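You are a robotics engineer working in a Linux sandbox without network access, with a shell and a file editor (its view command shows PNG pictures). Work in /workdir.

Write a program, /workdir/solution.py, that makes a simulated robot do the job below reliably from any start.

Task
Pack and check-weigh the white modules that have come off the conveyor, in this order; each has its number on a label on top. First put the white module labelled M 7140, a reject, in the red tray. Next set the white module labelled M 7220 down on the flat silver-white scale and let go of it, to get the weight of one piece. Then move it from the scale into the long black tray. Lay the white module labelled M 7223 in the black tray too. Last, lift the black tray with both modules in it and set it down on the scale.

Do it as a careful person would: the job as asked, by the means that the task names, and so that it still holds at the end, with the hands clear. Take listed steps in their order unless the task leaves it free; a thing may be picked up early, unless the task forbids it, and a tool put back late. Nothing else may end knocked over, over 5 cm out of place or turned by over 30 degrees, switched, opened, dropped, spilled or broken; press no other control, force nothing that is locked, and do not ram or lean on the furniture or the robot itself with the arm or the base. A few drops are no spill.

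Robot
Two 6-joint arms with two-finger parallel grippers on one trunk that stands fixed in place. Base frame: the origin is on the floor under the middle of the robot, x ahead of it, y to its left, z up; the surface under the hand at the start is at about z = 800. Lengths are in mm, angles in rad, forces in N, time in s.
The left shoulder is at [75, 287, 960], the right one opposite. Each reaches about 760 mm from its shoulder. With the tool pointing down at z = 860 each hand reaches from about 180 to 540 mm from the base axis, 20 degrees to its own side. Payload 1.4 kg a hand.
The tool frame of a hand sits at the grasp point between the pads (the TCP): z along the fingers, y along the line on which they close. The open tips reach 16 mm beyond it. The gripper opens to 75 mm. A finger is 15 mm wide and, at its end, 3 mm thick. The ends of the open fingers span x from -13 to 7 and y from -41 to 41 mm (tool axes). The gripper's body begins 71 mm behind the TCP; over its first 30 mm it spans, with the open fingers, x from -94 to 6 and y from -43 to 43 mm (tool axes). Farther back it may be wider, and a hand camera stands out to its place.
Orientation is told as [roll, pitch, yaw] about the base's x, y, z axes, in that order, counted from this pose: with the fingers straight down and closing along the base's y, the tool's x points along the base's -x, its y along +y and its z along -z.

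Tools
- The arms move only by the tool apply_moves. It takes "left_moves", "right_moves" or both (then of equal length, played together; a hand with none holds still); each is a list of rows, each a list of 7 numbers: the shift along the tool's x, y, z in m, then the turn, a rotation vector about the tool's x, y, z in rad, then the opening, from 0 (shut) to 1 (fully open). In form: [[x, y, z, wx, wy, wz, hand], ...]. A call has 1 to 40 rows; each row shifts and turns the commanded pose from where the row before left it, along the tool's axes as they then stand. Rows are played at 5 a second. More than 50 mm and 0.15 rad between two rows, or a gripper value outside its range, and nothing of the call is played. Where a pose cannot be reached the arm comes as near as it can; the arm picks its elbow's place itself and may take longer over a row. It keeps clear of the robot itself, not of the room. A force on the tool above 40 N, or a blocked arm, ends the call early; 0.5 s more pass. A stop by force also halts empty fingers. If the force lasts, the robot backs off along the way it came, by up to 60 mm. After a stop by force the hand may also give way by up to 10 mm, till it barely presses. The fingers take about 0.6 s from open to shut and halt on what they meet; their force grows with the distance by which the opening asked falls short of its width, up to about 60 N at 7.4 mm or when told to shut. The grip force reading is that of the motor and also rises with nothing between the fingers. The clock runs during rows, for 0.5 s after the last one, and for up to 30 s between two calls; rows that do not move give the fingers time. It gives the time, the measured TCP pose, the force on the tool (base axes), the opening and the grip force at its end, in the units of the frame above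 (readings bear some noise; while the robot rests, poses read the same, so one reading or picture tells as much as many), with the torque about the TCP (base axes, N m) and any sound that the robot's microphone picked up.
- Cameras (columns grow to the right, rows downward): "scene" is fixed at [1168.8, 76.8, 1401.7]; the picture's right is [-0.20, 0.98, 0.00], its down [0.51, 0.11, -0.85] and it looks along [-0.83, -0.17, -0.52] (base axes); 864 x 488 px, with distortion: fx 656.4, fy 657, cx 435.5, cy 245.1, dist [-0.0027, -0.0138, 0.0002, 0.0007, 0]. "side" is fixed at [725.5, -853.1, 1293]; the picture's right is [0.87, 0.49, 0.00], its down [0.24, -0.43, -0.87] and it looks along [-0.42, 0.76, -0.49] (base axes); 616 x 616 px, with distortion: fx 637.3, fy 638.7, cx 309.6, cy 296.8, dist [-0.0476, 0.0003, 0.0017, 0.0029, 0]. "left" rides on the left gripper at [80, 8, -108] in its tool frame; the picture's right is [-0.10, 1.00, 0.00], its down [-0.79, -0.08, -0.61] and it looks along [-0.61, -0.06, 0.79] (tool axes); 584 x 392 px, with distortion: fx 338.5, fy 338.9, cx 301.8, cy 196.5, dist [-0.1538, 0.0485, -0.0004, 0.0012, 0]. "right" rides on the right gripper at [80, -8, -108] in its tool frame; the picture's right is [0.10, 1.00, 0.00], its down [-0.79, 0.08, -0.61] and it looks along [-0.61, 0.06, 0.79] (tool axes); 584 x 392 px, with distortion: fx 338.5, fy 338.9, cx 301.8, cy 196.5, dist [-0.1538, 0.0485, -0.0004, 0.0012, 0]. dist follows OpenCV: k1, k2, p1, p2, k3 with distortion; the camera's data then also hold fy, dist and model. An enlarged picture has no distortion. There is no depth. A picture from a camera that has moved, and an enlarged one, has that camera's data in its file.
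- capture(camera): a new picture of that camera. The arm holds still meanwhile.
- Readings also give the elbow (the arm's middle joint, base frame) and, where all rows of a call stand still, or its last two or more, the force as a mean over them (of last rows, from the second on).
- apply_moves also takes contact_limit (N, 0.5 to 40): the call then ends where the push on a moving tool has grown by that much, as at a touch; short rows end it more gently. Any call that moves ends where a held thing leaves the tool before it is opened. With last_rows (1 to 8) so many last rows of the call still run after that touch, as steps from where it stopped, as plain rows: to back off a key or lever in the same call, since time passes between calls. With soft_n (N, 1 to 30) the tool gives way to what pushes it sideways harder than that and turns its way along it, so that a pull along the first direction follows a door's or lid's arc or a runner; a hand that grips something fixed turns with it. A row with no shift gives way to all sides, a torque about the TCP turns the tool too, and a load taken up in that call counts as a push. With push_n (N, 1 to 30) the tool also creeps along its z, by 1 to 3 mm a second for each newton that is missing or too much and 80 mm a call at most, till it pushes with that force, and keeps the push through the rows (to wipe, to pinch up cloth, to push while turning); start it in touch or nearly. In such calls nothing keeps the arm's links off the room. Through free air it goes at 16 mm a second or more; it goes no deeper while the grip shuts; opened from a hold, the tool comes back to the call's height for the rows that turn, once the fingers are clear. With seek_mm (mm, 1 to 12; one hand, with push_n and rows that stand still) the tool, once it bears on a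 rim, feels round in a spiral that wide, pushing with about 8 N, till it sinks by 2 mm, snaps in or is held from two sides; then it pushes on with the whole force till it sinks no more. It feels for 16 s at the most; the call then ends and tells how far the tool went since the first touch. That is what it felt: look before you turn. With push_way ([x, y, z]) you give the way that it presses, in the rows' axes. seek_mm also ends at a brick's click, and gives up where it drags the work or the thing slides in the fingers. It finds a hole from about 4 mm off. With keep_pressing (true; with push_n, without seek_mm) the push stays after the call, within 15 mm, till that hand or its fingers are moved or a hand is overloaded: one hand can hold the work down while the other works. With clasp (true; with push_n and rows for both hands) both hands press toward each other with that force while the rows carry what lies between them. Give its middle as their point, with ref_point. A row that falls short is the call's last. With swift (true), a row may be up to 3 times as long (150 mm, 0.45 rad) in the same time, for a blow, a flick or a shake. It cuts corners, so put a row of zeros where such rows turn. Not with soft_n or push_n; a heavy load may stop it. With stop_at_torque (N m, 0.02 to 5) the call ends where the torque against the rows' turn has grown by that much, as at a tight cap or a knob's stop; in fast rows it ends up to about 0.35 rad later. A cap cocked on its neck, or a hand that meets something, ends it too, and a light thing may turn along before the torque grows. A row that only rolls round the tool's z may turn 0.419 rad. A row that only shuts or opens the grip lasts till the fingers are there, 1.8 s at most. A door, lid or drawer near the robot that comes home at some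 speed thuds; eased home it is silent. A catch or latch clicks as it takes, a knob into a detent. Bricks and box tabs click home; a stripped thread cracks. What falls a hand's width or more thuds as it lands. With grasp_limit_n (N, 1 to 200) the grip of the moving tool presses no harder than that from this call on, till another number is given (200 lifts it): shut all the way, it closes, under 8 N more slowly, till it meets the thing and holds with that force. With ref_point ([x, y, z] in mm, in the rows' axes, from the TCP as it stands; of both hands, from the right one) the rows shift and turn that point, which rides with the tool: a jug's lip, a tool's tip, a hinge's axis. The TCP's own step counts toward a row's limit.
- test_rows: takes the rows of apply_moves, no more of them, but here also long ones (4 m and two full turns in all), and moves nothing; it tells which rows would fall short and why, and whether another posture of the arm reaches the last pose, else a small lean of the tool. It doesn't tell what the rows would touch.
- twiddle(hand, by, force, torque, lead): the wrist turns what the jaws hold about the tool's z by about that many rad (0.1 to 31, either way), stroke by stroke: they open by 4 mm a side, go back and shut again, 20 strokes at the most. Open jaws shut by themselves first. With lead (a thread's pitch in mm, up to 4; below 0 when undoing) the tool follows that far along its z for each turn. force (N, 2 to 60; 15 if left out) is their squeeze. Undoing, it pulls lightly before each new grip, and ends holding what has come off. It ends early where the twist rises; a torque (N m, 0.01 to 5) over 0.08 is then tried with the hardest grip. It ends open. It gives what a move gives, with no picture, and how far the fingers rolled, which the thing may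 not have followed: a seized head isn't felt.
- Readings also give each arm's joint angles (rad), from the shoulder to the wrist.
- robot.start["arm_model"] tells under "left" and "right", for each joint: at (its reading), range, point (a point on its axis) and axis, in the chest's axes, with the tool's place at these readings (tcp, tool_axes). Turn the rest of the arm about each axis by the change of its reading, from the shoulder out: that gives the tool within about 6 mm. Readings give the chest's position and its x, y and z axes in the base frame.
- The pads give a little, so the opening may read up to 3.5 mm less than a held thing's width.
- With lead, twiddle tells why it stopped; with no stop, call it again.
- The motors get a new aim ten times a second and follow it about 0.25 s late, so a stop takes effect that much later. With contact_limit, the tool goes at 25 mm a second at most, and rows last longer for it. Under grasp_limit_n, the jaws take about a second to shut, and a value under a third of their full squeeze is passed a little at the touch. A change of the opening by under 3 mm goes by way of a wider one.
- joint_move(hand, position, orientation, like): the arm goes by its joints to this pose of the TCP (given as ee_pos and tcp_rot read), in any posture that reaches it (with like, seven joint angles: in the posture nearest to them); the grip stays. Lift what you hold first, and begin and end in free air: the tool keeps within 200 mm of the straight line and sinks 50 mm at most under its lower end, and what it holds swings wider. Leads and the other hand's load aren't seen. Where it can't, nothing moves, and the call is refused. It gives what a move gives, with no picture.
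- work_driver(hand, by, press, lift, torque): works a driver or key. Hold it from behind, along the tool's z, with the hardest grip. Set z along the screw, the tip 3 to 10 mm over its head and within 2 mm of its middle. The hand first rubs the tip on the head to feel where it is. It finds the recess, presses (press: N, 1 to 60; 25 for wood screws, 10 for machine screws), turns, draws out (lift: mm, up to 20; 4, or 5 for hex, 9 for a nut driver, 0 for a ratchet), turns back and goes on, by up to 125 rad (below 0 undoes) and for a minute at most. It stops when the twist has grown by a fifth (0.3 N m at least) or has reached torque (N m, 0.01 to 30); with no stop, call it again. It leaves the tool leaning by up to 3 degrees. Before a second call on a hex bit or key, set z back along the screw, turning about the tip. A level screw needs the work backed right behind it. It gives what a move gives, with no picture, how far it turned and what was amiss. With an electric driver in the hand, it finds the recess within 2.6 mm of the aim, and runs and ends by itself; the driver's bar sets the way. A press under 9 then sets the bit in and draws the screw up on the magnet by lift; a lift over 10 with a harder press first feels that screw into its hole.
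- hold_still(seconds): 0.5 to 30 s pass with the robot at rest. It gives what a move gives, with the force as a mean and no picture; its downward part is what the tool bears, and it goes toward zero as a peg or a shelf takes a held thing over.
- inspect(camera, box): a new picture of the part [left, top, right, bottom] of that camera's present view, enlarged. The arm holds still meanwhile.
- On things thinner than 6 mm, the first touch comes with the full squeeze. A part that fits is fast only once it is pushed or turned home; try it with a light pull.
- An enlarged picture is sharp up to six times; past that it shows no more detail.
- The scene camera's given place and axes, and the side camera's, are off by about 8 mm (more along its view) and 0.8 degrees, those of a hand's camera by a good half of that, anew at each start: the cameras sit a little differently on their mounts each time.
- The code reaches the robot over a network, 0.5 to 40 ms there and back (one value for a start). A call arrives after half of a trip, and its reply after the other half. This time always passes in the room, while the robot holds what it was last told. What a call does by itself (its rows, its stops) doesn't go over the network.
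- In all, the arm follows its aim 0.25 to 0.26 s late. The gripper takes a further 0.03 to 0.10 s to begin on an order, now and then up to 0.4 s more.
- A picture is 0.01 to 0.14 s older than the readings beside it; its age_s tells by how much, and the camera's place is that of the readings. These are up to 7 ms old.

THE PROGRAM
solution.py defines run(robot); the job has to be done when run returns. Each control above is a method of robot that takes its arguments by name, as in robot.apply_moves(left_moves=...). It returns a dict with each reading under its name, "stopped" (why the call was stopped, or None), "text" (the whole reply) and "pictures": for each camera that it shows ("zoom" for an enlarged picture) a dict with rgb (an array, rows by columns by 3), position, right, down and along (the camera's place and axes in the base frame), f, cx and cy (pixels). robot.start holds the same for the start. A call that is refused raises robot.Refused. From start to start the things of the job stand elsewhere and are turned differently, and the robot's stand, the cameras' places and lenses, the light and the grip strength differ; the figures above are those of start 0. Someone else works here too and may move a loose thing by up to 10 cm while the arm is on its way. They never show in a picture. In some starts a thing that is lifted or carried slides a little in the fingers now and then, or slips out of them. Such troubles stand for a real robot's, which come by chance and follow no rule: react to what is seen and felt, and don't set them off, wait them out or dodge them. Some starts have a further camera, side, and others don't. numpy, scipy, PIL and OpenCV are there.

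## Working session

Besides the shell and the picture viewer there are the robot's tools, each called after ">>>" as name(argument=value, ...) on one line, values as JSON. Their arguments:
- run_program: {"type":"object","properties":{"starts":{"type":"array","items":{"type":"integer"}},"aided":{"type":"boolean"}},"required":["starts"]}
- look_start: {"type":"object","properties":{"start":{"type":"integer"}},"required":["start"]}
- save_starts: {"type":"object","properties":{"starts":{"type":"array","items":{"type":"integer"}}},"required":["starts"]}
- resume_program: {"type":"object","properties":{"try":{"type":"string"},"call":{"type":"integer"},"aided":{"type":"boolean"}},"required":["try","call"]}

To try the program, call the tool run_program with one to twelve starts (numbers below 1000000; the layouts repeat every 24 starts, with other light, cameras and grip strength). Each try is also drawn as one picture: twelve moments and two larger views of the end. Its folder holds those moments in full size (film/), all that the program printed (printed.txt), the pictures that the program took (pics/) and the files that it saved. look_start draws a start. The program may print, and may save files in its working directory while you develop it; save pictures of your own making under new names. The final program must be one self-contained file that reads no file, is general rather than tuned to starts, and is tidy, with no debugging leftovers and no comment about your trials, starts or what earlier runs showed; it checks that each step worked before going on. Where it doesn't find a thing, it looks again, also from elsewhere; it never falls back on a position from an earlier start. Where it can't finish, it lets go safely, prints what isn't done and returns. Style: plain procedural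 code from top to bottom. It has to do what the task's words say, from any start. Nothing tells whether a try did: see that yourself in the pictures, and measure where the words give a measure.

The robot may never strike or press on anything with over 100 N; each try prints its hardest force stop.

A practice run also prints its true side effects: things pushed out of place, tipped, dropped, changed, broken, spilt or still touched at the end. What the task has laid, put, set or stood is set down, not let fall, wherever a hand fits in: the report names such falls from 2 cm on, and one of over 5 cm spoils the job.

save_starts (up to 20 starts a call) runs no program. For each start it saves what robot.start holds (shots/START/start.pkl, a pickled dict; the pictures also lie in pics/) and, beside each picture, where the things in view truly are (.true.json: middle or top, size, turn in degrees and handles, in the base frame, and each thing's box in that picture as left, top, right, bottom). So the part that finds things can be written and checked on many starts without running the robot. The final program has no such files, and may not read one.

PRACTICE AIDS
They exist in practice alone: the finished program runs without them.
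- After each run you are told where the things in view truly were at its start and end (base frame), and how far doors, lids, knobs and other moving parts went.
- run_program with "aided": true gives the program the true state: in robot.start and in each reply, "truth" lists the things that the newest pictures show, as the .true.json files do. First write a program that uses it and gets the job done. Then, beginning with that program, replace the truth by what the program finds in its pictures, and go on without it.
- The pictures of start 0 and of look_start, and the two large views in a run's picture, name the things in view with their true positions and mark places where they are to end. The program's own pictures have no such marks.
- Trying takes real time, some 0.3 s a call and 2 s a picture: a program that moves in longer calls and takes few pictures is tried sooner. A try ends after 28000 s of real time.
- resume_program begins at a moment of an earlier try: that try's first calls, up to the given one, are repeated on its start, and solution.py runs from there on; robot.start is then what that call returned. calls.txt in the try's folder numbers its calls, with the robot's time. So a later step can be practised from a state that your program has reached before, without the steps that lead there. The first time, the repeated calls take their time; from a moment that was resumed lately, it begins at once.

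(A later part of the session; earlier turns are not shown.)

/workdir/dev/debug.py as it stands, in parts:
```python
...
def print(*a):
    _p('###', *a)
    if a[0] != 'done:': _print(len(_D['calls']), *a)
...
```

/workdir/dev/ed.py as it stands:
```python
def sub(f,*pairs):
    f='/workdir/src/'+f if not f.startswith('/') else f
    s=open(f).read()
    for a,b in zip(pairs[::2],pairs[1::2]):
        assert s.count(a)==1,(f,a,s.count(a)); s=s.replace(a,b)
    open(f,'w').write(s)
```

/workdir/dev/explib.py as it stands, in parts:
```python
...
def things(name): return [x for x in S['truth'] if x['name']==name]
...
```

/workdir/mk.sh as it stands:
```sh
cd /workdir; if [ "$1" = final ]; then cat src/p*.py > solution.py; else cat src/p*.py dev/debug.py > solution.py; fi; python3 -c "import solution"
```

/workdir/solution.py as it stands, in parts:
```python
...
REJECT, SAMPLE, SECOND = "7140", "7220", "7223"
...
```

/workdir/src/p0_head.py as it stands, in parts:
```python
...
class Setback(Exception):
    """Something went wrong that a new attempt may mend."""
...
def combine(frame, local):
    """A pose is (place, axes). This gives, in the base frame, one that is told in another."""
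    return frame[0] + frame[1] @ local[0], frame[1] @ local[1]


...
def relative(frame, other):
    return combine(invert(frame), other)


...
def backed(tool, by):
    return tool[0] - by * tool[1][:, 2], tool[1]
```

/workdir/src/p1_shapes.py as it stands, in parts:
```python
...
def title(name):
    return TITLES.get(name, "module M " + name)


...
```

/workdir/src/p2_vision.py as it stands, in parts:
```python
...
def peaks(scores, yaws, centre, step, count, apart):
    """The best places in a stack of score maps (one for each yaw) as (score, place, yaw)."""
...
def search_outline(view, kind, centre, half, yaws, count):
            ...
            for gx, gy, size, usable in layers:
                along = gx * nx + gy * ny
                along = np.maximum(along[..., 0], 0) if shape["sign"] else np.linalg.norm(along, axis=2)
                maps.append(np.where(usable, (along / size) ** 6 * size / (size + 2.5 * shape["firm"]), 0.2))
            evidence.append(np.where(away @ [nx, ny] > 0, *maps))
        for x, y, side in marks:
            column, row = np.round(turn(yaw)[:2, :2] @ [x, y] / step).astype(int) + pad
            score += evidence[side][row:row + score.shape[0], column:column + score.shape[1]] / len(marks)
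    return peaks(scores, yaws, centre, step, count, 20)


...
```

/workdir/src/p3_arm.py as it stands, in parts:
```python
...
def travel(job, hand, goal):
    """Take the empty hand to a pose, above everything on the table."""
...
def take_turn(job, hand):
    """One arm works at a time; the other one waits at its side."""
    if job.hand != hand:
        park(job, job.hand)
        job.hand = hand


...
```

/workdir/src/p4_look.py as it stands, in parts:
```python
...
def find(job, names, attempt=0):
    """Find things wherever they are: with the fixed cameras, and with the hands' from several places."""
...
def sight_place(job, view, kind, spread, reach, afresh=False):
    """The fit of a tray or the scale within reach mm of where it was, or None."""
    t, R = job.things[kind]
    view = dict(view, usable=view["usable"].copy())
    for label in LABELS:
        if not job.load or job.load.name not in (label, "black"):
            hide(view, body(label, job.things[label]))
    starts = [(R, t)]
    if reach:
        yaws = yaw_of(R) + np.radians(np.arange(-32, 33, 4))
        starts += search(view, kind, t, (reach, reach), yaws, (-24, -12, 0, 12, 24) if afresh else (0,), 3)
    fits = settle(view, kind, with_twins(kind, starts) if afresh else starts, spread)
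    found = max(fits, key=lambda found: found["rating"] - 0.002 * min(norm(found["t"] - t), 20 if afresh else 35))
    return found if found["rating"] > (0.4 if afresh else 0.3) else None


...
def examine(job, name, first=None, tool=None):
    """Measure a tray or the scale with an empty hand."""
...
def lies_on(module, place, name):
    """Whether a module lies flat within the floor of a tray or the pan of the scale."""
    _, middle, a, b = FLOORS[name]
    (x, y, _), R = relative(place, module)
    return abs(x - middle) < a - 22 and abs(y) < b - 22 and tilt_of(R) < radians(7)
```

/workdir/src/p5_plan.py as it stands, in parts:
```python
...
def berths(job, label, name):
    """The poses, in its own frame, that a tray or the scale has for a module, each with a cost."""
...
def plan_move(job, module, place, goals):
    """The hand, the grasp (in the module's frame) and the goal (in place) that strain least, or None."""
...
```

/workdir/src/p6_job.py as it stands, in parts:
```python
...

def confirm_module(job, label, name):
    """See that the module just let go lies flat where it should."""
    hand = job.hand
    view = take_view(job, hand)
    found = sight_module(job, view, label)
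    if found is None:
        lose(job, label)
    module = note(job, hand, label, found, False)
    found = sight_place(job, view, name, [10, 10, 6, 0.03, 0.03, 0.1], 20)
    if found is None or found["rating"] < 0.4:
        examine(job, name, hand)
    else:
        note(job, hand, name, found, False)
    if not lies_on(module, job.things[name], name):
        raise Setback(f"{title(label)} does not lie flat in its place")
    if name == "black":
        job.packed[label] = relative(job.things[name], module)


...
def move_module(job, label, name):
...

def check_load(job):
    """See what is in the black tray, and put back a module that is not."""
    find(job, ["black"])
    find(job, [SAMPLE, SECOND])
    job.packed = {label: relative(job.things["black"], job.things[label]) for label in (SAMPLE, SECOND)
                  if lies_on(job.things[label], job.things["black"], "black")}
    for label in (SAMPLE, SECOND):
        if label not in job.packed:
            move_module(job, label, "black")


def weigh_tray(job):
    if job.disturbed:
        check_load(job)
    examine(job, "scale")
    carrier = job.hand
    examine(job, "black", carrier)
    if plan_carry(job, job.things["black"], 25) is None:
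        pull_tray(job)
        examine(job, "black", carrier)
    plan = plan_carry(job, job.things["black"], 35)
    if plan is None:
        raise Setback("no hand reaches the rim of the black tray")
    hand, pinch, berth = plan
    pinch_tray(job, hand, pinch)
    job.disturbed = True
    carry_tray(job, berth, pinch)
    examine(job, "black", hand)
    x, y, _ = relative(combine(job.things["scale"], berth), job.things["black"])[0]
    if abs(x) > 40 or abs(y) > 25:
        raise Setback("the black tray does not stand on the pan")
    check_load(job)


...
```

```bash
cd /workdir/dev && python3 - <<'E'
from ed import sub
sub('p2_vision.py','return peaks(scores, yaws, centre, step, count, 20)','return peaks(scores, yaws, centre, step, count, 30)')
sub('p4_look.py','if afresh else (0,), 3)','if afresh else (0,), 5)')
E
python3 bp.py black 8_2 | cut -c1-130 & python3 t1.py scene black red scale; wait; cd ..; sh mk.sh; awk -F'[][ ]' '$2>150' runs/008_start6/trace.txt | grep -v -- '->' | cut -c1-110 | head -40;  awk -F'[][ ]' '$2>335' runs/008_start4/trace.txt | cut -c1-110 | head -50
```

```text
8_2 98 black 130 r0.60 s0.62 v0.87 t [623. -57. 821.] yaw 91 tilt [-2.7 -1.6] err [ 20. -26.  21.] 0 | was None
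8_2 104 black 130 r0.59 s0.61 v0.86 t [619. -58. 824.] yaw 91 tilt [-2.6 -0.7] err [ 16. -27.  24.] 0 | was None
8_2 110 black 130 r0.47 s0.60 v0.44 t [ 486. -106.  826.] yaw 96 tilt [-0.4 -0.3] err [-117.  -75.   26.] 5 | was None
8_2 123 black 130 r0.53 s0.54 v0.93 t [646. -43. 816.] yaw 93 tilt [-3.7 -3.8] err [ 43. -12.  16.] 2 | was r0.36 [-32. -25. -13.]
8_2 126 black 130 NONE None | was r0.38 [104. -26. -28.]
8_2 128 black 130 r0.41 s0.41 v1.00 t [708. -25. 785.] yaw 96 tilt [-2.5  1.6] err [105.   6. -15.] 5 | was r0.34 [ 47. -10. -39.]
8_2 130 black 130 NONE None | was r0.41 [169. -16. -56.]
8_2 134 black 130 r0.53 s0.65 v0.52 t [640.  15. 763.] yaw 96 tilt [0.1 2.5] err [ 37.  46. -37.] 5 | was r0.53 [ 40.  55. -41.]
8_2 141 black 130 r0.59 s0.62 v0.83 t [625. -60. 812.] yaw 90 tilt [-2.6 -0.6] err [ 22. -29.  12.] -1 | was None
8_2 156 black 130 r0.57 s0.59 v0.88 t [627. -53. 824.] yaw 92 tilt [-2.1 -2.2] err [ 24. -22.  24.] 1 | was None
8_2 176 black 130 r0.57 s0.59 v0.86 t [626. -54. 821.] yaw 92 tilt [-1.7 -1.7] err [ 23. -23.  21.] 1 | was None
11 cases
0 black [566. -34. 800.] [0.47 0.47 1.   0.45] dyaw -1 bad [0.5  0.7  1.   0.37] [706. -15. 800.]
4 black [630. 143. 800.] [0.46 0.46 1.   0.4 ] dyaw 1 bad [0.38 0.38 1.   0.39] [753. 185. 800.]
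7 black [563. 100. 800.] [0.55 0.55 1.   0.52] dyaw -0 bad [0.43 0.46 1.   0.36] [743. 239. 800.]
17 black [577.   7. 800.] [0.49 0.52 1.   0.5 ] dyaw 0 bad [0.53 0.82 1.   0.39] [750. -89. 800.]
21 black [651. 140. 800.] [0.44 0.44 1.   0.54] dyaw -0 bad [0.36 0.75 1.   0.28] [ 772. -334.  800.]
23 black [589. -60. 800.] [0.45 0.45 1.   0.62] dyaw -1 bad [0.35 0.48 1.   0.31] [ 697. -336.  800.]
24 black [566. -34. 800.] [0.45 0.45 1.   0.58] dyaw -0 bad [0.5  0.69 1.   0.37] [755. -61. 800.]
26 scale [480. 300. 800.] None dyaw 0 bad [0.35 0.61 0.57 0.55] [635. -53. 800.]
31 black [563. 100. 800.] [0.49 0.49 1.   0.52] dyaw -0 bad [0.5  0.74 1.   0.41] [752. -87. 800.]
32 black [619.  22. 800.] [0.46 0.47 1.   0.45] dyaw -1 bad [0.45 0.55 1.   0.36] [ 739. -101.  800.]
34 black [616.  31. 800.] [0.53 0.53 1.   0.48] dyaw -0 bad [0.41 0.41 1.   0.33] [745. -91. 800.]
37 black [634. -90. 800.] [0.49 0.49 1.   0.62] dyaw -1 bad [0.4  0.42 1.   0.33] [291. 282. 800.]
black [0.42 0.45 0.53] [0.37 0.5  0.53]
red [0.4  0.42 0.59] [0.06 0.24 0.37]
scale [0.   0.69 0.81] [0.28 0.42 0.44]
[155 t=239] place black r0.70 s0.73 v0.87 tilt [-0.5, -0.4] shift [0, -4, 3]
[155 t=239] PINCH left lean 17 [-1, 64, 22]
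[157 t=246] place black r0.66 s0.79 v0.53 tilt [0.1, -1.1] shift [3, 4, 2]
[160 t=248] place black r0.64 s0.77 v0.52 tilt [-0.1, 0.0] shift [1, 0, -1]
[169 t=258] touch -3.9 xy [4, -3] F [1.8, -1.4, 3.6]
[170 t=259] hold black 3.5 tool in thing [-4.1, 61.7, 19.2]
[171 t=263] ### setback: stopped in row 11 (left hand): the held thing left the tool; the commanded pose is no
[177 t=274] spot scene ['black']
[181 t=274] spot scene ['7220', '7223']
[183 t=281] place scale r0.70 s0.77 v0.72 tilt [1.6, 1.4] shift [-3, 4, -2]
[185 t=285] place black r0.73 s0.75 v0.90 tilt [-1.6, -0.4] shift [-12, -24, 8]
[185 t=285] PINCH left lean 12 [0, 64, 22]
[187 t=292] place black r0.67 s0.81 v0.53 tilt [0.1, -1.2] shift [0, 1, 3]
[191 t=296] place black r0.65 s0.79 v0.52 tilt [-0.1, 0.1] shift [1, 0, -1]
[199 t=305] touch -4.3 xy [1, -1] F [1.6, -1.6, 2.8]
[200 t=307] hold black 3.6 tool in thing [-0.7, 63.6, 18.6]
[204 t=312] seat [-0.7, 63.6, 18.6] lean 12.4 w 3.6 z 872.5
[207 t=320] seat [-0.7, 63.6, 18.6] lean 12.4 w 3.6 z 868.9
[207 t=320] place scale r0.51 s0.73 v0.39 tilt [0.6, 0.7] shift [-2, 1, 4]
[214 t=328] touch 5.4 xy [6, 1] F [-0.4, -1.1, -1.5]
[219 t=340] place black r0.67 s0.70 v0.84 tilt [1.6, 1.3] shift [0, 2, 1]
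[224 t=344] spot scene []
[226 t=344] spot side ['black']
[230 t=344] spot scene ['7220', '7223']
[232 t=352] place black r0.67 s0.71 v0.84 tilt [0.5, 0.2] shift [-8, 29, 19]
[232 t=352] PICK 7220 left lean 5 [0, 0, 22]
[234 t=354] module 7220 r0.75 s0.81 v0.78 tilt [0.7, 0.6]
[236 t=357] module 7220 r0.80 s0.80 v1.00 tilt [-0.3, -0.8]
[238 t=358] module 7220 r0.81 s0.81 v1.00 tilt [-0.1, 0.2]
[240 t=362] hold 7220 61.6 tool in thing [-1.5, 0.2, 19.3]
[243 t=365] seat [-1.9, -0.1, 19.6] lean 5.0 w 61.6 z 888.6
[245 t=366] seat [-2.3, -0.1, 19.7] lean 5.3 w 61.6 z 891.1
[245 t=366] place black r0.54 s0.73 v0.38 tilt [-0.0, -0.1] shift [0, 3, 1]
[248 t=369] seat [-2.0, -0.1, 19.6] lean 5.1 w 61.6 z 888.9
[248 t=369] place black r0.55 s0.80 v0.27 tilt [-0.0, -0.1] shift [-1, 0, 1]
[257 t=379] touch -5.0 xy [0, 0] F [1.1, -0.8, 3.0]
[260 t=384] module 7220 r0.79 s0.79 v1.00 tilt [0.2, 0.1]
[260 t=384] place black r0.48 s0.56 v0.58 tilt [-0.2, -0.3] shift [1, 0, 2]
[260 t=384] ### done: set the black tray on the scale
[342 t=445] touch -0.0 xy [4, -2] F [0.2, 0.0, 2.6]
[343 t=446] hold black 3.7 tool in thing [-3.0, 63.3, 22.1]
[347 t=452] seat [-3.0, 63.3, 22.1] lean 12.6 w 3.6 z 873.6
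[351 t=462] seat [-3.0, 63.3, 22.1] lean 12.6 w 3.6 z 873.1
[351 t=462] place scale r0.50 s0.76 v0.40 tilt [0.8, 1.5] shift [-7, 0, 5]
[351 t=462]    -> scale [524, 448, 801] 2 err [-6, 5, 1]
[360 t=471] touch 1.2 xy [7, 5] F [0.2, 0.0, -2.3]
[360 t=471]    -> black [549, 455, 818] 91 err [-4, 10, 0]
[365 t=482] place black r0.62 s0.65 v0.88 tilt [1.7, 2.8] shift [-1, -1, 1]
[365 t=482]    -> black [554, 450, 822] 92 err [-3, 5, 4]
[368 t=486]    -> black [508, 506, 800] 90 err [-49, 61, -18]
[368 t=486] spot scene ['black']
[373 t=486] spot scene []
[375 t=486]    -> 7220 [568, 501, 800] -180 err [19, -21, -22]
[376 t=486]    -> 7223 [576, 345, 800] 1 err [18, -25, -22]
[376 t=486] spot side ['7220', '7223']
[378 t=493] place black r0.57 s0.60 v0.83 tilt [-0.1, 0.4] shift [44, -55, 22]
[378 t=493]    -> black [553, 452, 823] 92 err [-4, 7, 5]
[380 t=495] place black r0.49 s0.53 v0.76 tilt [-0.0, 0.1] shift [1, -7, 0]
[380 t=495]    -> black [554, 445, 823] 92 err [-3, 0, 5]
[380 t=495] PICK 7220 left lean 20 [0, 0, 22]
[382 t=498] module 7220 r0.80 s0.81 v0.95 tilt [0.0, -0.5]
[382 t=498]    -> 7220 [550, 524, 824] -178 err [1, 2, 2]
[384 t=500] module 7220 r0.79 s0.79 v1.00 tilt [0.2, 0.1]
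[384 t=500]    -> 7220 [549, 526, 825] -178 err [0, 4, 3]
[386 t=502] module 7220 r0.80 s0.81 v0.98 tilt [-0.1, 0.0]
[386 t=502]    -> 7220 [550, 525, 824] -178 err [1, 3, 2]
[388 t=503] module 7220 r0.79 s0.79 v1.00 tilt [0.1, 0.2]
[388 t=503]    -> 7220 [551, 523, 824] -178 err [2, 1, 2]
[390 t=506] hold 7220 61.2 tool in thing [0.7, 0.4, 20.3]
[392 t=508] seat [3.5, -0.3, 21.3] lean 19.4 w 61.2 z 888.0
[395 t=510] seat [3.6, -0.3, 21.4] lean 19.4 w 61.2 z 890.5
[395 t=510] place black r0.41 s0.61 v0.47 tilt [0.0, -0.0] shift [3, 8, 0]
[395 t=510]    -> black [557, 453, 823] 92 err [0, 8, 5]
[398 t=513] seat [3.5, -0.3, 21.2] lean 19.2 w 61.2 z 895.0
[398 t=513] place black r0.45 s0.63 v0.31 tilt [-0.1, -0.0] shift [2, -4, 0]
[398 t=513]    -> black [559, 449, 823] 92 err [2, 4, 5]
[406 t=522] touch -3.7 xy [0, -2] F [2.8, 0.8, -0.3]
[406 t=522]    -> 7220 [556, 522, 818] -178 err [5, 1, -5]
[409 t=526] module 7220 r0.83 s0.83 v1.00 tilt [0.1, -1.2]
[409 t=526]    -> 7220 [555, 525, 824] -177 err [4, 4, 2]
[409 t=526] place black r0.44 s0.49 v0.65 tilt [-0.4, -0.2] shift [0, 4, 2]
[409 t=526]    -> black [559, 452, 822] 92 err [2, 7, 4]
[411 t=528] place black r0.49 s0.54 v0.74 tilt [0.5, -0.5] shift [-3, -9, 1]
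[411 t=528]    -> black [555, 443, 822] 92 err [-2, -2, 4]
[411 t=528] PICK 7223 left lean 15 [0, 0, 22]
[414 t=531] module 7223 r0.80 s0.82 v0.93 tilt [-0.4, 0.3]
[414 t=531]    -> 7223 [561, 367, 823] 3 err [3, -3, 1]
[416 t=533] module 7223 r0.81 s0.81 v1.00 tilt [-0.2, -0.5]
[416 t=533]    -> 7223 [560, 370, 824] 3 err [2, 0, 2]
```

```bash
cd /workdir/dev && python3 - <<'E'
from ed import sub
s=open('/workdir/src/p6_job.py').read()
a=s.index('def check_load'); b=s.index('def weigh_tray')
s=s[:a]+'''def check_load(job):
    """See from close by that both modules are in the black tray, and put back one that is not."""
    for label in (SAMPLE, SECOND):
        plan = plan_move(job, job.things[label], job.things["black"], berths(job, label, "black"))
        if plan:
            take_turn(job, plan[0])
            travel(job, plan[0], backed(combine(job.things[label], plan[1]), 100))
        if not (plan and is_laid(job, label, "black")):
            move_module(job, label, "black")


'''+s[b:]
open('/workdir/src/p6_job.py','w').write(s)
sub('p6_job.py',
'''def confirm_module(job, label, name):
    """See that the module just let go lies flat where it should."""
    hand = job.hand
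''','''def is_laid(job, label, name):
    """Whether the module under the hand is seen to lie flat in a tray or on the scale."""
    hand = job.hand
    job.packed.pop(label, None)
''',
'''    if not lies_on(module, job.things[name], name):
        raise Setback(f"{title(label)} does not lie flat in its place")
    if name == "black":
        job.packed[label] = relative(job.things[name], module)
''','''    laid = lies_on(module, job.things[name], name)
    if laid and name == "black":
        job.packed[label] = relative(job.things[name], module)
    return laid
''',
'''    confirm_module(job, label, name)
''','''    if not is_laid(job, label, name):
        raise Setback(f"{title(label)} does not lie flat in its place")
''',
'''    if job.disturbed:
        check_load(job)
''','''    if job.disturbed:
        examine(job, "black", job.hand)
        check_load(job)
''')
E
cd ..; sh mk.sh; cat > dev/sm.py <<'E'
import sys,re,glob
for d in sorted(glob.glob(f'/workdir/runs/{int(sys.argv[1]):03d}_start*'),key=lambda d:int(d.split('start')[-1])):
    L=open(d+'/trace.txt').read().splitlines(); o=[]
    for l in L:
        n=l[1:l.index(' ')] if l[:1]=='[' else ''; b=l[l.find(']')+2:]
        if b.startswith('PICK'): w=b.split(); o.append(f'{w[1]}{w[2][0].upper()}{w[4]}')
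        elif b.startswith('PINCH'): w=b.split(); o.append(f'PINCH{w[1][0].upper()}{w[3]}')
        elif b.startswith('PULL'): o.append('PULL')
        elif b.startswith('touch'):
            m=re.match(r'touch (\S+) xy \[(.*?), (.*?)\]',b); h,x,y=map(float,m.groups())
            if abs(h)>8 or max(abs(x),abs(y))>5: o.append(f'<{n}:touch {h:.0f} {x:.0f},{y:.0f}>')
        elif 'NONE' in b: o.append(f'<{n}:{b.split()[1]} NONE>')
        elif b.startswith('place') and float(b.split()[2][1:])<.38: o.append(f'<{n}:{b.split()[1]} {b.split()[2]}>')
        elif b.startswith('### setback'): o.append(f'<{n}:SETBACK>')
        elif b.startswith('spot') and b.split()[1] in('left','right'): o.append(f'<{n}:spot>')
    print(d.split('start')[-1],' '.join(o))
E
```

```text
(no output)
```

>>> run_program(starts=[2,4,5,7,8,9,10,11], aided=true)

```text
start 2: the program ran to its end; ended at 324 s after 219 calls; force stops 0; side effects: none; picture: runs/009_start2/film.png
truly, at the start (base frame, mm): radio module middle [420.0, -273.0, 815.0], turned -5.0 degrees; red reject tray top [564.0, -292.0, 804.0], turned -90.0 degrees; radio module middle [384.0, 103.0, 815.0], turned 90.0 degrees; kitchen scale pan top [498.0, 300.0, 818.0], turned -90.0 degrees; black parts tray top [603.0, -31.0, 804.0], turned 91.0 degrees; radio module middle [447.0, -32.0, 815.0], turned -102.0 degrees; parts tray middle [603.0, -31.0, 811.0], turned 91.0 degrees; kitchen scale tare button middle [394.0, 245.0, 819.0], slid to -0.0 (shut 0.0, open 2.0); kitchen scale middle [480.0, 300.0, 809.0], turned -90.0 degrees; reject tray middle [564.0, -292.0, 812.0], turned -90.0 degrees; belt direction switch middle [678.0, 350.0, 886.0], turned to -25.0 degrees (shut -25.0, open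 25.0)
truly, at the end (base frame, mm): radio module middle [563.0, -292.0, 819.0], turned 0.0 degrees; red reject tray top [564.0, -292.0, 804.0], turned -90.0 degrees; radio module middle [482.0, 365.0, 837.0], turned -175.0 degrees; kitchen scale pan top [498.0, 300.0, 818.0], turned -90.0 degrees; black parts tray top [502.0, 287.0, 822.0], turned 95.0 degrees; radio module middle [495.0, 221.0, 837.0], turned -175.0 degrees; parts tray middle [502.0, 287.0, 829.0], turned 95.0 degrees; kitchen scale tare button middle [394.0, 245.0, 819.0], slid to -0.0 (shut 0.0, open 2.0); kitchen scale middle [480.0, 300.0, 809.0], turned -90.0 degrees; reject tray middle [564.0, -292.0, 812.0], turned -90.0 degrees; belt direction switch middle [678.0, 350.0, 886.0], turned to -25.0 degrees (shut -25.0, open 25.0)
truly, parts that move: kitchen scale tare button slides from 0 (shut) to 2 (open) mm: -0 at the start, -0 to -0 on the way, -0 at the end; belt direction switch turns from -25 (shut) to 25 (open) degrees: -25 at the start, -25 to -25 on the way, -25 at the end; firmware button slides from 0 (shut) to 4 (open) mm: -0 at the start, -0 to -0 on the way, -0 at the end; test button slides from 0 (shut) to 4 (open) mm: -0 at the start, -0 to -0 on the way, -0 at the end; belt stop button slides from 0 (shut) to 4 (open) mm: -0 at the start, -0 to -0 on the way, -0 at the end; belt start button slides from 0 (shut) to 4 (open) mm: -0 at the start, -0 to -0 on the way, -0 at the end; shuttle switch turns from -25 (shut) to 25 (open) degrees: -25 at the start, -25 to -25 on the way, -25 at the end; main switch turns from 0 (shut) to 90 (open) degrees: 90 at the start, 90 to 90 on the way, 90 at the end
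161 setback: the black tray has moved
219 END t 324.5 cpu 41

start 4: the program ran to its end; ended at 281 s after 200 calls; force stops 0; side effects: parts tray was dragged, not carried; picture: runs/009_start4/film.png
truly, at the start (base frame, mm): radio module middle [436.0, -144.0, 815.0], turned -114.0 degrees; red reject tray top [632.0, -96.0, 804.0], turned -91.0 degrees; radio module middle [463.0, 213.0, 815.0], turned -104.0 degrees; kitchen scale pan top [548.0, 443.0, 818.0], turned -90.0 degrees; black parts tray top [630.0, 143.0, 804.0], turned -90.0 degrees; radio module middle [480.0, 93.0, 815.0], turned 0.0 degrees; parts tray middle [630.0, 143.0, 811.0], turned -90.0 degrees; kitchen scale tare button middle [444.0, 388.0, 819.0], slid to -0.0 (shut 0.0, open 2.0); kitchen scale middle [530.0, 443.0, 809.0], turned -90.0 degrees
truly, at the end (base frame, mm): radio module middle [628.0, -95.0, 819.0], turned 179.0 degrees; red reject tray top [632.0, -97.0, 804.0], turned -91.0 degrees; radio module middle [657.0, 206.0, 819.0], turned -170.0 degrees; kitchen scale pan top [548.0, 443.0, 818.0], turned -90.0 degrees; black parts tray top [670.0, 134.0, 804.0], turned -80.0 degrees; radio module middle [486.0, 90.0, 815.0], turned 1.0 degrees; parts tray middle [670.0, 134.0, 811.0], turned -80.0 degrees; kitchen scale tare button middle [444.0, 388.0, 819.0], slid to -0.0 (shut 0.0, open 2.0); kitchen scale middle [530.0, 443.0, 809.0], turned -90.0 degrees
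truly, parts that move: kitchen scale tare button slides from 0 (shut) to 2 (open) mm: -0 at the start, -0 to -0 on the way, -0 at the end; firmware button slides from 0 (shut) to 4 (open) mm: -0 at the start, -0 to -0 on the way, -0 at the end; belt start button slides from 0 (shut) to 4 (open) mm: -0 at the start, -0 to -0 on the way, -0 at the end; belt direction switch turns from -25 (shut) to 25 (open) degrees: -25 at the start, -25 to -25 on the way, -25 at the end; belt stop button slides from 0 (shut) to 4 (open) mm: -0 at the start, -0 to -0 on the way, -0 at the end; main switch turns from 0 (shut) to 90 (open) degrees: 90 at the start, 90 to 90 on the way, 90 at the end; belt speed dial turns from 0 (shut) to 180 (open) degrees: 90 at the start, 90 to 90 on the way, 90 at the end; reset button slides from 0 (shut) to 4 (open) mm: -0 at the start, -0 to -0 on the way, -0 at the end
119 setback: the black tray keeps moving
141 setback: stopped in row 5 (left hand): the arm was blocked; the commanded pose is now the measured one
160 setback: the black tray keeps moving
171 setback: the black tray keeps moving
175 setback: no hand can take module M 7223 to the black tray
187 setback: the black tray keeps moving
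198 setback: the black tray keeps moving
200 NOT done: lay M 7223 in the black tray
200 NOT done: set the black tray on the scale
200 END t 280.8 cpu 60

start 5: the program ran to its end; ended at 316 s after 193 calls; force stops 0; side effects: none; picture: runs/009_start5/film.png
truly, at the start (base frame, mm): radio module middle [440.0, -209.0, 815.0], turned -80.0 degrees; red reject tray top [527.0, -367.0, 804.0], turned 16.0 degrees; radio module middle [432.0, 112.0, 815.0], turned 109.0 degrees; kitchen scale pan top [525.0, 280.0, 818.0], turned -90.0 degrees; black parts tray top [643.0, -25.0, 804.0], turned -69.0 degrees; radio module middle [435.0, -18.0, 815.0], turned -100.0 degrees; parts tray middle [643.0, -25.0, 811.0], turned -69.0 degrees; kitchen scale tare button middle [421.0, 225.0, 819.0], slid to -0.0 (shut 0.0, open 2.0); kitchen scale middle [507.0, 280.0, 809.0], turned -90.0 degrees; reject tray middle [527.0, -367.0, 812.0], turned 16.0 degrees; belt direction switch middle [728.0, 250.0, 886.0], turned to -25.0 degrees (shut -25.0, open 25.0)
truly, at the end (base frame, mm): radio module middle [526.0, -370.0, 819.0], turned -164.0 degrees; red reject tray top [527.0, -367.0, 804.0], turned 16.0 degrees; radio module middle [529.0, 354.0, 837.0], turned -177.0 degrees; kitchen scale pan top [525.0, 280.0, 818.0], turned -90.0 degrees; black parts tray top [534.0, 280.0, 822.0], turned -89.0 degrees; radio module middle [535.0, 200.0, 837.0], turned -179.0 degrees; parts tray middle [534.0, 280.0, 829.0], turned -89.0 degrees; kitchen scale tare button middle [421.0, 225.0, 819.0], slid to -0.0 (shut 0.0, open 2.0); kitchen scale middle [507.0, 280.0, 809.0], turned -90.0 degrees; reject tray middle [527.0, -367.0, 812.0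], turned 16.0 degrees
truly, parts that move: kitchen scale tare button slides from 0 (shut) to 2 (open) mm: -0 at the start, -0 to -0 on the way, -0 at the end; belt direction switch turns from -25 (shut) to 25 (open) degrees: -25 at the start, -25 to -25 on the way, -25 at the end; firmware button slides from 0 (shut) to 4 (open) mm: -0 at the start, -0 to -0 on the way, -0 at the end; belt stop button slides from 0 (shut) to 4 (open) mm: -0 at the start, -0 to -0 on the way, -0 at the end; belt start button slides from 0 (shut) to 4 (open) mm: -0 at the start, -0 to -0 on the way, -0 at the end; main switch turns from 0 (shut) to 90 (open) degrees: 90 at the start, 90 to 90 on the way, 90 at the end; shuttle switch turns from -25 (shut) to 25 (open) degrees: -25 at the start, -25 to -25 on the way, -25 at the end; reset button slides from 0 (shut) to 4 (open) mm: -0 at the start, -0 to -0 on the way, -0 at the end
193 END t 316.0 cpu 35

start 7: the program ran to its end; ended at 273 s after 182 calls; force stops 0; side effects: none; picture: runs/009_start7/film.png
truly, at the start (base frame, mm): radio module middle [391.0, -163.0, 815.0], turned 98.0 degrees; red reject tray top [510.0, -153.0, 804.0], turned -90.0 degrees; radio module middle [341.0, 210.0, 815.0], turned -77.0 degrees; kitchen scale pan top [448.0, 407.0, 818.0], turned -90.0 degrees; black parts tray top [563.0, 100.0, 804.0], turned 99.0 degrees; radio module middle [395.0, 30.0, 815.0], turned 34.0 degrees; parts tray middle [563.0, 100.0, 811.0], turned 99.0 degrees; kitchen scale tare button middle [344.0, 352.0, 819.0], slid to -0.0 (shut 0.0, open 2.0); kitchen scale middle [430.0, 407.0, 809.0], turned -90.0 degrees; belt direction switch middle [628.0, 300.0, 886.0], turned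 to -25.0 degrees (shut -25.0, open 25.0); belt stop button middle [640.0, 360.0, 868.0], slid to -0.0 (shut 0.0, open 4.0); firmware button middle [635.0, -395.0, 833.0], slid to -0.0 (shut 0.0, open 4.0); reject tray middle [510.0, -153.0, 812.0], turned -90.0 degrees; belt start button middle [640.0, 415.0, 868.0], slid to -0.0 (shut 0.0, open 4.0); shuttle switch middle [703.0, 300.0, 886.0], turned to -25.0 degrees (shut -25.0, open 25.0); main switch middle [645.0, 485.0, 874.0], turned to 90.0 degrees (shut 0.0, open 90.0)
truly, at the end (base frame, mm): radio module middle [509.0, -156.0, 819.0], turned 0.0 degrees; red reject tray top [510.0, -153.0, 804.0], turned -90.0 degrees; radio module middle [455.0, 490.0, 837.0], turned 0.0 degrees; kitchen scale pan top [448.0, 407.0, 818.0], turned -90.0 degrees; black parts tray top [460.0, 416.0, 822.0], turned 90.0 degrees; radio module middle [455.0, 336.0, 837.0], turned 1.0 degrees; parts tray middle [460.0, 416.0, 829.0], turned 90.0 degrees; kitchen scale tare button middle [344.0, 352.0, 819.0], slid to -0.0 (shut 0.0, open 2.0); kitchen scale middle [430.0, 407.0, 809.0], turned -90.0 degrees; belt direction switch middle [628.0, 300.0, 886.0], turned to -25.0 degrees (shut -25.0, open 25.0); reject tray middle [510.0, -153.0, 812.0], turned -90.0 degrees; belt stop button middle [640.0, 360.0, 868.0], slid to -0.0 (shut 0.0, open 4.0); belt start button middle [640.0, 415.0, 868.0], slid to -0.0 (shut 0.0, open 4.0); main switch middle [645.0, 485.0, 874.0], turned to 90.0 degrees (shut 0.0, open 90.0); firmware button middle [635.0, -395.0, 833.0], slid to -0.0 (shut 0.0, open 4.0)
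truly, parts that move: kitchen scale tare button slides from 0 (shut) to 2 (open) mm: -0 at the start, -0 to -0 on the way, -0 at the end; belt direction switch turns from -25 (shut) to 25 (open) degrees: -25 at the start, -25 to -25 on the way, -25 at the end; belt stop button slides from 0 (shut) to 4 (open) mm: -0 at the start, -0 to -0 on the way, -0 at the end; firmware button slides from 0 (shut) to 4 (open) mm: -0 at the start, -0 to -0 on the way, -0 at the end; belt start button slides from 0 (shut) to 4 (open) mm: -0 at the start, -0 to -0 on the way, -0 at the end; shuttle switch turns from -25 (shut) to 25 (open) degrees: -25 at the start, -25 to -25 on the way, -25 at the end; main switch turns from 0 (shut) to 90 (open) degrees: 90 at the start, 90 to 90 on the way, 90 at the end; belt speed dial turns from 0 (shut) to 180 (open) degrees: 90 at the start, 90 to 90 on the way, 90 at the end
182 END t 272.5 cpu 33

start 8: the program ran to its end; ended at 304 s after 221 calls; force stops 0; side effects: none; picture: runs/009_start8/film.png
truly, at the start (base frame, mm): radio module middle [426.0, -179.0, 815.0], turned -29.0 degrees; red reject tray top [538.0, -378.0, 804.0], turned 125.0 degrees; radio module middle [399.0, 118.0, 815.0], turned 177.0 degrees; kitchen scale pan top [498.0, 281.0, 818.0], turned -90.0 degrees; black parts tray top [619.0, 22.0, 804.0], turned -113.0 degrees; radio module middle [413.0, -50.0, 815.0], turned -40.0 degrees; parts tray middle [619.0, 22.0, 811.0], turned -113.0 degrees; kitchen scale tare button middle [394.0, 226.0, 819.0], slid to -0.0 (shut 0.0, open 2.0); kitchen scale middle [480.0, 281.0, 809.0], turned -90.0 degrees; reject tray middle [538.0, -378.0, 812.0], turned 125.0 degrees; belt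 direction switch middle [678.0, 300.0, 886.0], turned to -25.0 degrees (shut -25.0, open 25.0)
truly, at the end (base frame, mm): radio module middle [537.0, -372.0, 819.0], turned -55.0 degrees; red reject tray top [538.0, -378.0, 804.0], turned 125.0 degrees; radio module middle [505.0, 342.0, 837.0], turned 180.0 degrees; kitchen scale pan top [498.0, 281.0, 818.0], turned -90.0 degrees; black parts tray top [511.0, 265.0, 822.0], turned -90.0 degrees; radio module middle [509.0, 187.0, 837.0], turned 0.0 degrees; parts tray middle [511.0, 265.0, 829.0], turned -90.0 degrees; kitchen scale tare button middle [394.0, 226.0, 819.0], slid to -0.0 (shut 0.0, open 2.0); kitchen scale middle [480.0, 281.0, 809.0], turned -90.0 degrees; reject tray middle [538.0, -378.0, 812.0], turned 125.0 degrees; belt direction switch middle [678.0, 300.0, 886.0], turned to -25.0 degrees (shut -25.0, open 25.0)
truly, parts that move: kitchen scale tare button slides from 0 (shut) to 2 (open) mm: -0 at the start, -0 to -0 on the way, -0 at the end; belt direction switch turns from -25 (shut) to 25 (open) degrees: -25 at the start, -25 to -25 on the way, -25 at the end; firmware button slides from 0 (shut) to 4 (open) mm: -0 at the start, -0 to -0 on the way, -0 at the end; test button slides from 0 (shut) to 4 (open) mm: -0 at the start, -0 to -0 on the way, -0 at the end; lid a lever turns from -25 (shut) to 25 (open) degrees: 25 at the start, 25 to 25 on the way, 25 at the end; belt stop button slides from 0 (shut) to 4 (open) mm: -0 at the start, -0 to -0 on the way, -0 at the end; belt start button slides from 0 (shut) to 4 (open) mm: -0 at the start, -0 to -0 on the way, -0 at the end; main switch turns from 0 (shut) to 90 (open) degrees: 90 at the start, 90 to 90 on the way, 90 at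 the end
114 setback: module M 7223 was not where it had been
221 END t 303.6 cpu 44

start 9: the program ran to its end; ended at 374 s after 246 calls; force stops 0; side effects: none; picture: runs/009_start9/film.png
truly, at the start (base frame, mm): radio module middle [422.0, -287.0, 815.0], turned 110.0 degrees; red reject tray top [561.0, -317.0, 804.0], turned 83.0 degrees; radio module middle [391.0, 96.0, 815.0], turned 79.0 degrees; kitchen scale pan top [498.0, 269.0, 818.0], turned -90.0 degrees; black parts tray top [608.0, -31.0, 804.0], turned -90.0 degrees; radio module middle [431.0, -37.0, 815.0], turned 64.0 degrees; parts tray middle [608.0, -31.0, 811.0], turned -90.0 degrees; kitchen scale tare button middle [394.0, 214.0, 819.0], slid to -0.0 (shut 0.0, open 2.0); reject tray middle [561.0, -317.0, 812.0], turned 83.0 degrees; kitchen scale middle [480.0, 269.0, 809.0], turned -90.0 degrees; firmware button middle [685.0, -345.0, 833.0], slid to -0.0 (shut 0.0, open 4.0)
truly, at the end (base frame, mm): radio module middle [554.0, -319.0, 819.0], turned 173.0 degrees; red reject tray top [561.0, -317.0, 804.0], turned 83.0 degrees; radio module middle [500.0, 340.0, 837.0], turned -179.0 degrees; kitchen scale pan top [498.0, 269.0, 818.0], turned -90.0 degrees; black parts tray top [505.0, 264.0, 822.0], turned -90.0 degrees; radio module middle [511.0, 186.0, 837.0], turned 0.0 degrees; parts tray middle [505.0, 264.0, 829.0], turned -90.0 degrees; kitchen scale tare button middle [394.0, 214.0, 819.0], slid to -0.0 (shut 0.0, open 2.0); kitchen scale middle [480.0, 269.0, 809.0], turned -90.0 degrees; reject tray middle [561.0, -317.0, 812.0], turned 83.0 degrees; belt direction switch middle [678.0, 350.0, 886.0], turned to -25.0 degrees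 (shut -25.0, open 25.0)
truly, parts that move: kitchen scale tare button slides from 0 (shut) to 2 (open) mm: -0 at the start, -0 to -0 on the way, -0 at the end; firmware button slides from 0 (shut) to 4 (open) mm: -0 at the start, -0 to -0 on the way, -0 at the end; belt direction switch turns from -25 (shut) to 25 (open) degrees: -25 at the start, -25 to -25 on the way, -25 at the end; test button slides from 0 (shut) to 4 (open) mm: -0 at the start, -0 to -0 on the way, -0 at the end; lid a lever turns from -25 (shut) to 25 (open) degrees: 25 at the start, 25 to 25 on the way, 25 at the end; belt stop button slides from 0 (shut) to 4 (open) mm: -0 at the start, -0 to -0 on the way, -0 at the end; belt start button slides from 0 (shut) to 4 (open) mm: -0 at the start, -0 to -0 on the way, -0 at the end; shuttle switch turns from -25 (shut) to 25 (open) degrees: -25 at the start, -25 to -25 on the way, -25 at the end
20 setback: module M 7140 was not where it had been
143 setback: stopped in row 13 (right hand): the held thing left the tool; the commanded pose is now the measured one
246 END t 374.2 cpu 44

start 10: the program ran to its end; ended at 370 s after 222 calls; force stops 0; side effects: none; picture: runs/009_start10/film.png
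truly, at the start (base frame, mm): radio module middle [399.0, -170.0, 815.0], turned 0.0 degrees; red reject tray top [462.0, -314.0, 804.0], turned -112.0 degrees; radio module middle [383.0, 150.0, 815.0], turned 107.0 degrees; kitchen scale pan top [467.0, 330.0, 818.0], turned -90.0 degrees; black parts tray top [616.0, 31.0, 804.0], turned 40.0 degrees; radio module middle [414.0, 5.0, 815.0], turned 92.0 degrees; parts tray middle [616.0, 31.0, 811.0], turned 40.0 degrees; kitchen scale tare button middle [363.0, 275.0, 819.0], slid to -0.0 (shut 0.0, open 2.0); reject tray middle [462.0, -314.0, 812.0], turned -112.0 degrees; kitchen scale middle [449.0, 330.0, 809.0], turned -90.0 degrees; belt direction switch middle [678.0, 300.0, 886.0], turned to -25.0 degrees (shut -25.0, open 25.0)
truly, at the end (base frame, mm): radio module middle [460.0, -313.0, 819.0], turned -22.0 degrees; red reject tray top [462.0, -314.0, 804.0], turned -112.0 degrees; radio module middle [557.0, -17.0, 819.0], turned 130.0 degrees; kitchen scale pan top [467.0, 330.0, 818.0], turned -90.0 degrees; black parts tray top [616.0, 31.0, 804.0], turned 39.0 degrees; radio module middle [412.0, 6.0, 815.0], turned 96.0 degrees; parts tray middle [616.0, 31.0, 811.0], turned 39.0 degrees; kitchen scale tare button middle [363.0, 275.0, 819.0], slid to -0.0 (shut 0.0, open 2.0); kitchen scale middle [449.0, 330.0, 809.0], turned -90.0 degrees; reject tray middle [462.0, -314.0, 812.0], turned -112.0 degrees; belt direction switch middle [678.0, 300.0, 886.0], turned to -25.0 degrees (shut -25.0, open 25.0)
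truly, parts that move: kitchen scale tare button slides from 0 (shut) to 2 (open) mm: -0 at the start, -0 to -0 on the way, -0 at the end; belt direction switch turns from -25 (shut) to 25 (open) degrees: -25 at the start, -25 to -25 on the way, -25 at the end; firmware button slides from 0 (shut) to 4 (open) mm: -0 at the start, -0 to -0 on the way, -0 at the end; test button slides from 0 (shut) to 4 (open) mm: -0 at the start, -0 to -0 on the way, -0 at the end; belt stop button slides from 0 (shut) to 4 (open) mm: -0 at the start, -0 to -0 on the way, -0 at the end; belt start button slides from 0 (shut) to 4 (open) mm: -0 at the start, -0 to -0 on the way, -0 at the end; main switch turns from 0 (shut) to 90 (open) degrees: 90 at the start, 90 to 90 on the way, 90 at the end; shuttle switch turns from -25 (shut) to 25 (open) degrees: -25 at the start, -25 to -25 on the way, -25 at the end
118 setback: module M 7223 was not where it had been
133 setback: module M 7223 was not where it had been
144 setback: module M 7223 was not where it had been
157 setback: module M 7223 was not where it had been
182 setback: module M 7223 was not where it had been
205 setback: module M 7223 was not where it had been
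220 setback: module M 7223 was not where it had been
222 NOT done: lay M 7223 in the black tray
222 NOT done: set the black tray on the scale
222 END t 370.4 cpu 68

start 11: the program ran to its end; ended at 292 s after 190 calls; force stops 0; side effects: none; picture: runs/009_start11/film.png
truly, at the start (base frame, mm): radio module middle [399.0, -128.0, 815.0], turned 86.0 degrees; red reject tray top [513.0, -294.0, 804.0], turned 3.0 degrees; radio module middle [397.0, 148.0, 815.0], turned -170.0 degrees; kitchen scale pan top [466.0, 330.0, 818.0], turned -90.0 degrees; black parts tray top [548.0, 30.0, 804.0], turned -90.0 degrees; radio module middle [416.0, 22.0, 815.0], turned -80.0 degrees; parts tray middle [548.0, 30.0, 811.0], turned -90.0 degrees; kitchen scale tare button middle [362.0, 275.0, 819.0], slid to -0.0 (shut 0.0, open 2.0); kitchen scale middle [448.0, 330.0, 809.0], turned -90.0 degrees; reject tray middle [513.0, -294.0, 812.0], turned 3.0 degrees; belt direction switch middle [678.0, 300.0, 886.0], turned to -25.0 degrees (shut -25.0, open 25.0); firmware button middle [685.0, -395.0, 833.0], slid to -0.0 (shut 0.0, open 4.0)
truly, at the end (base frame, mm): radio module middle [512.0, -298.0, 819.0], turned 3.0 degrees; red reject tray top [513.0, -294.0, 804.0], turned 3.0 degrees; radio module middle [471.0, 409.0, 837.0], turned -179.0 degrees; kitchen scale pan top [466.0, 330.0, 818.0], turned -90.0 degrees; black parts tray top [478.0, 333.0, 822.0], turned -89.0 degrees; radio module middle [474.0, 255.0, 837.0], turned -179.0 degrees; parts tray middle [478.0, 333.0, 829.0], turned -89.0 degrees; kitchen scale tare button middle [362.0, 275.0, 819.0], slid to -0.0 (shut 0.0, open 2.0); kitchen scale middle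 [448.0, 330.0, 809.0], turned -90.0 degrees; reject tray middle [513.0, -294.0, 812.0], turned 3.0 degrees; belt direction switch middle [678.0, 300.0, 886.0], turned to -25.0 degrees (shut -25.0, open 25.0)
truly, parts that move: kitchen scale tare button slides from 0 (shut) to 2 (open) mm: -0 at the start, -0 to -0 on the way, -0 at the end; belt direction switch turns from -25 (shut) to 25 (open) degrees: -25 at the start, -25 to -25 on the way, -25 at the end; firmware button slides from 0 (shut) to 4 (open) mm: -0 at the start, -0 to -0 on the way, -0 at the end; test button slides from 0 (shut) to 4 (open) mm: -0 at the start, -0 to -0 on the way, -0 at the end; belt stop button slides from 0 (shut) to 4 (open) mm: -0 at the start, -0 to -0 on the way, -0 at the end; belt start button slides from 0 (shut) to 4 (open) mm: -0 at the start, -0 to -0 on the way, -0 at the end; main switch turns from 0 (shut) to 90 (open) degrees: 90 at the start, 90 to 90 on the way, 90 at the end; shuttle switch turns from -25 (shut) to 25 (open) degrees: -25 at the start, -25 to -25 on the way, -25 at the end
114 setback: module M 7223 was not where it had been
190 END t 292.0 cpu 38
```

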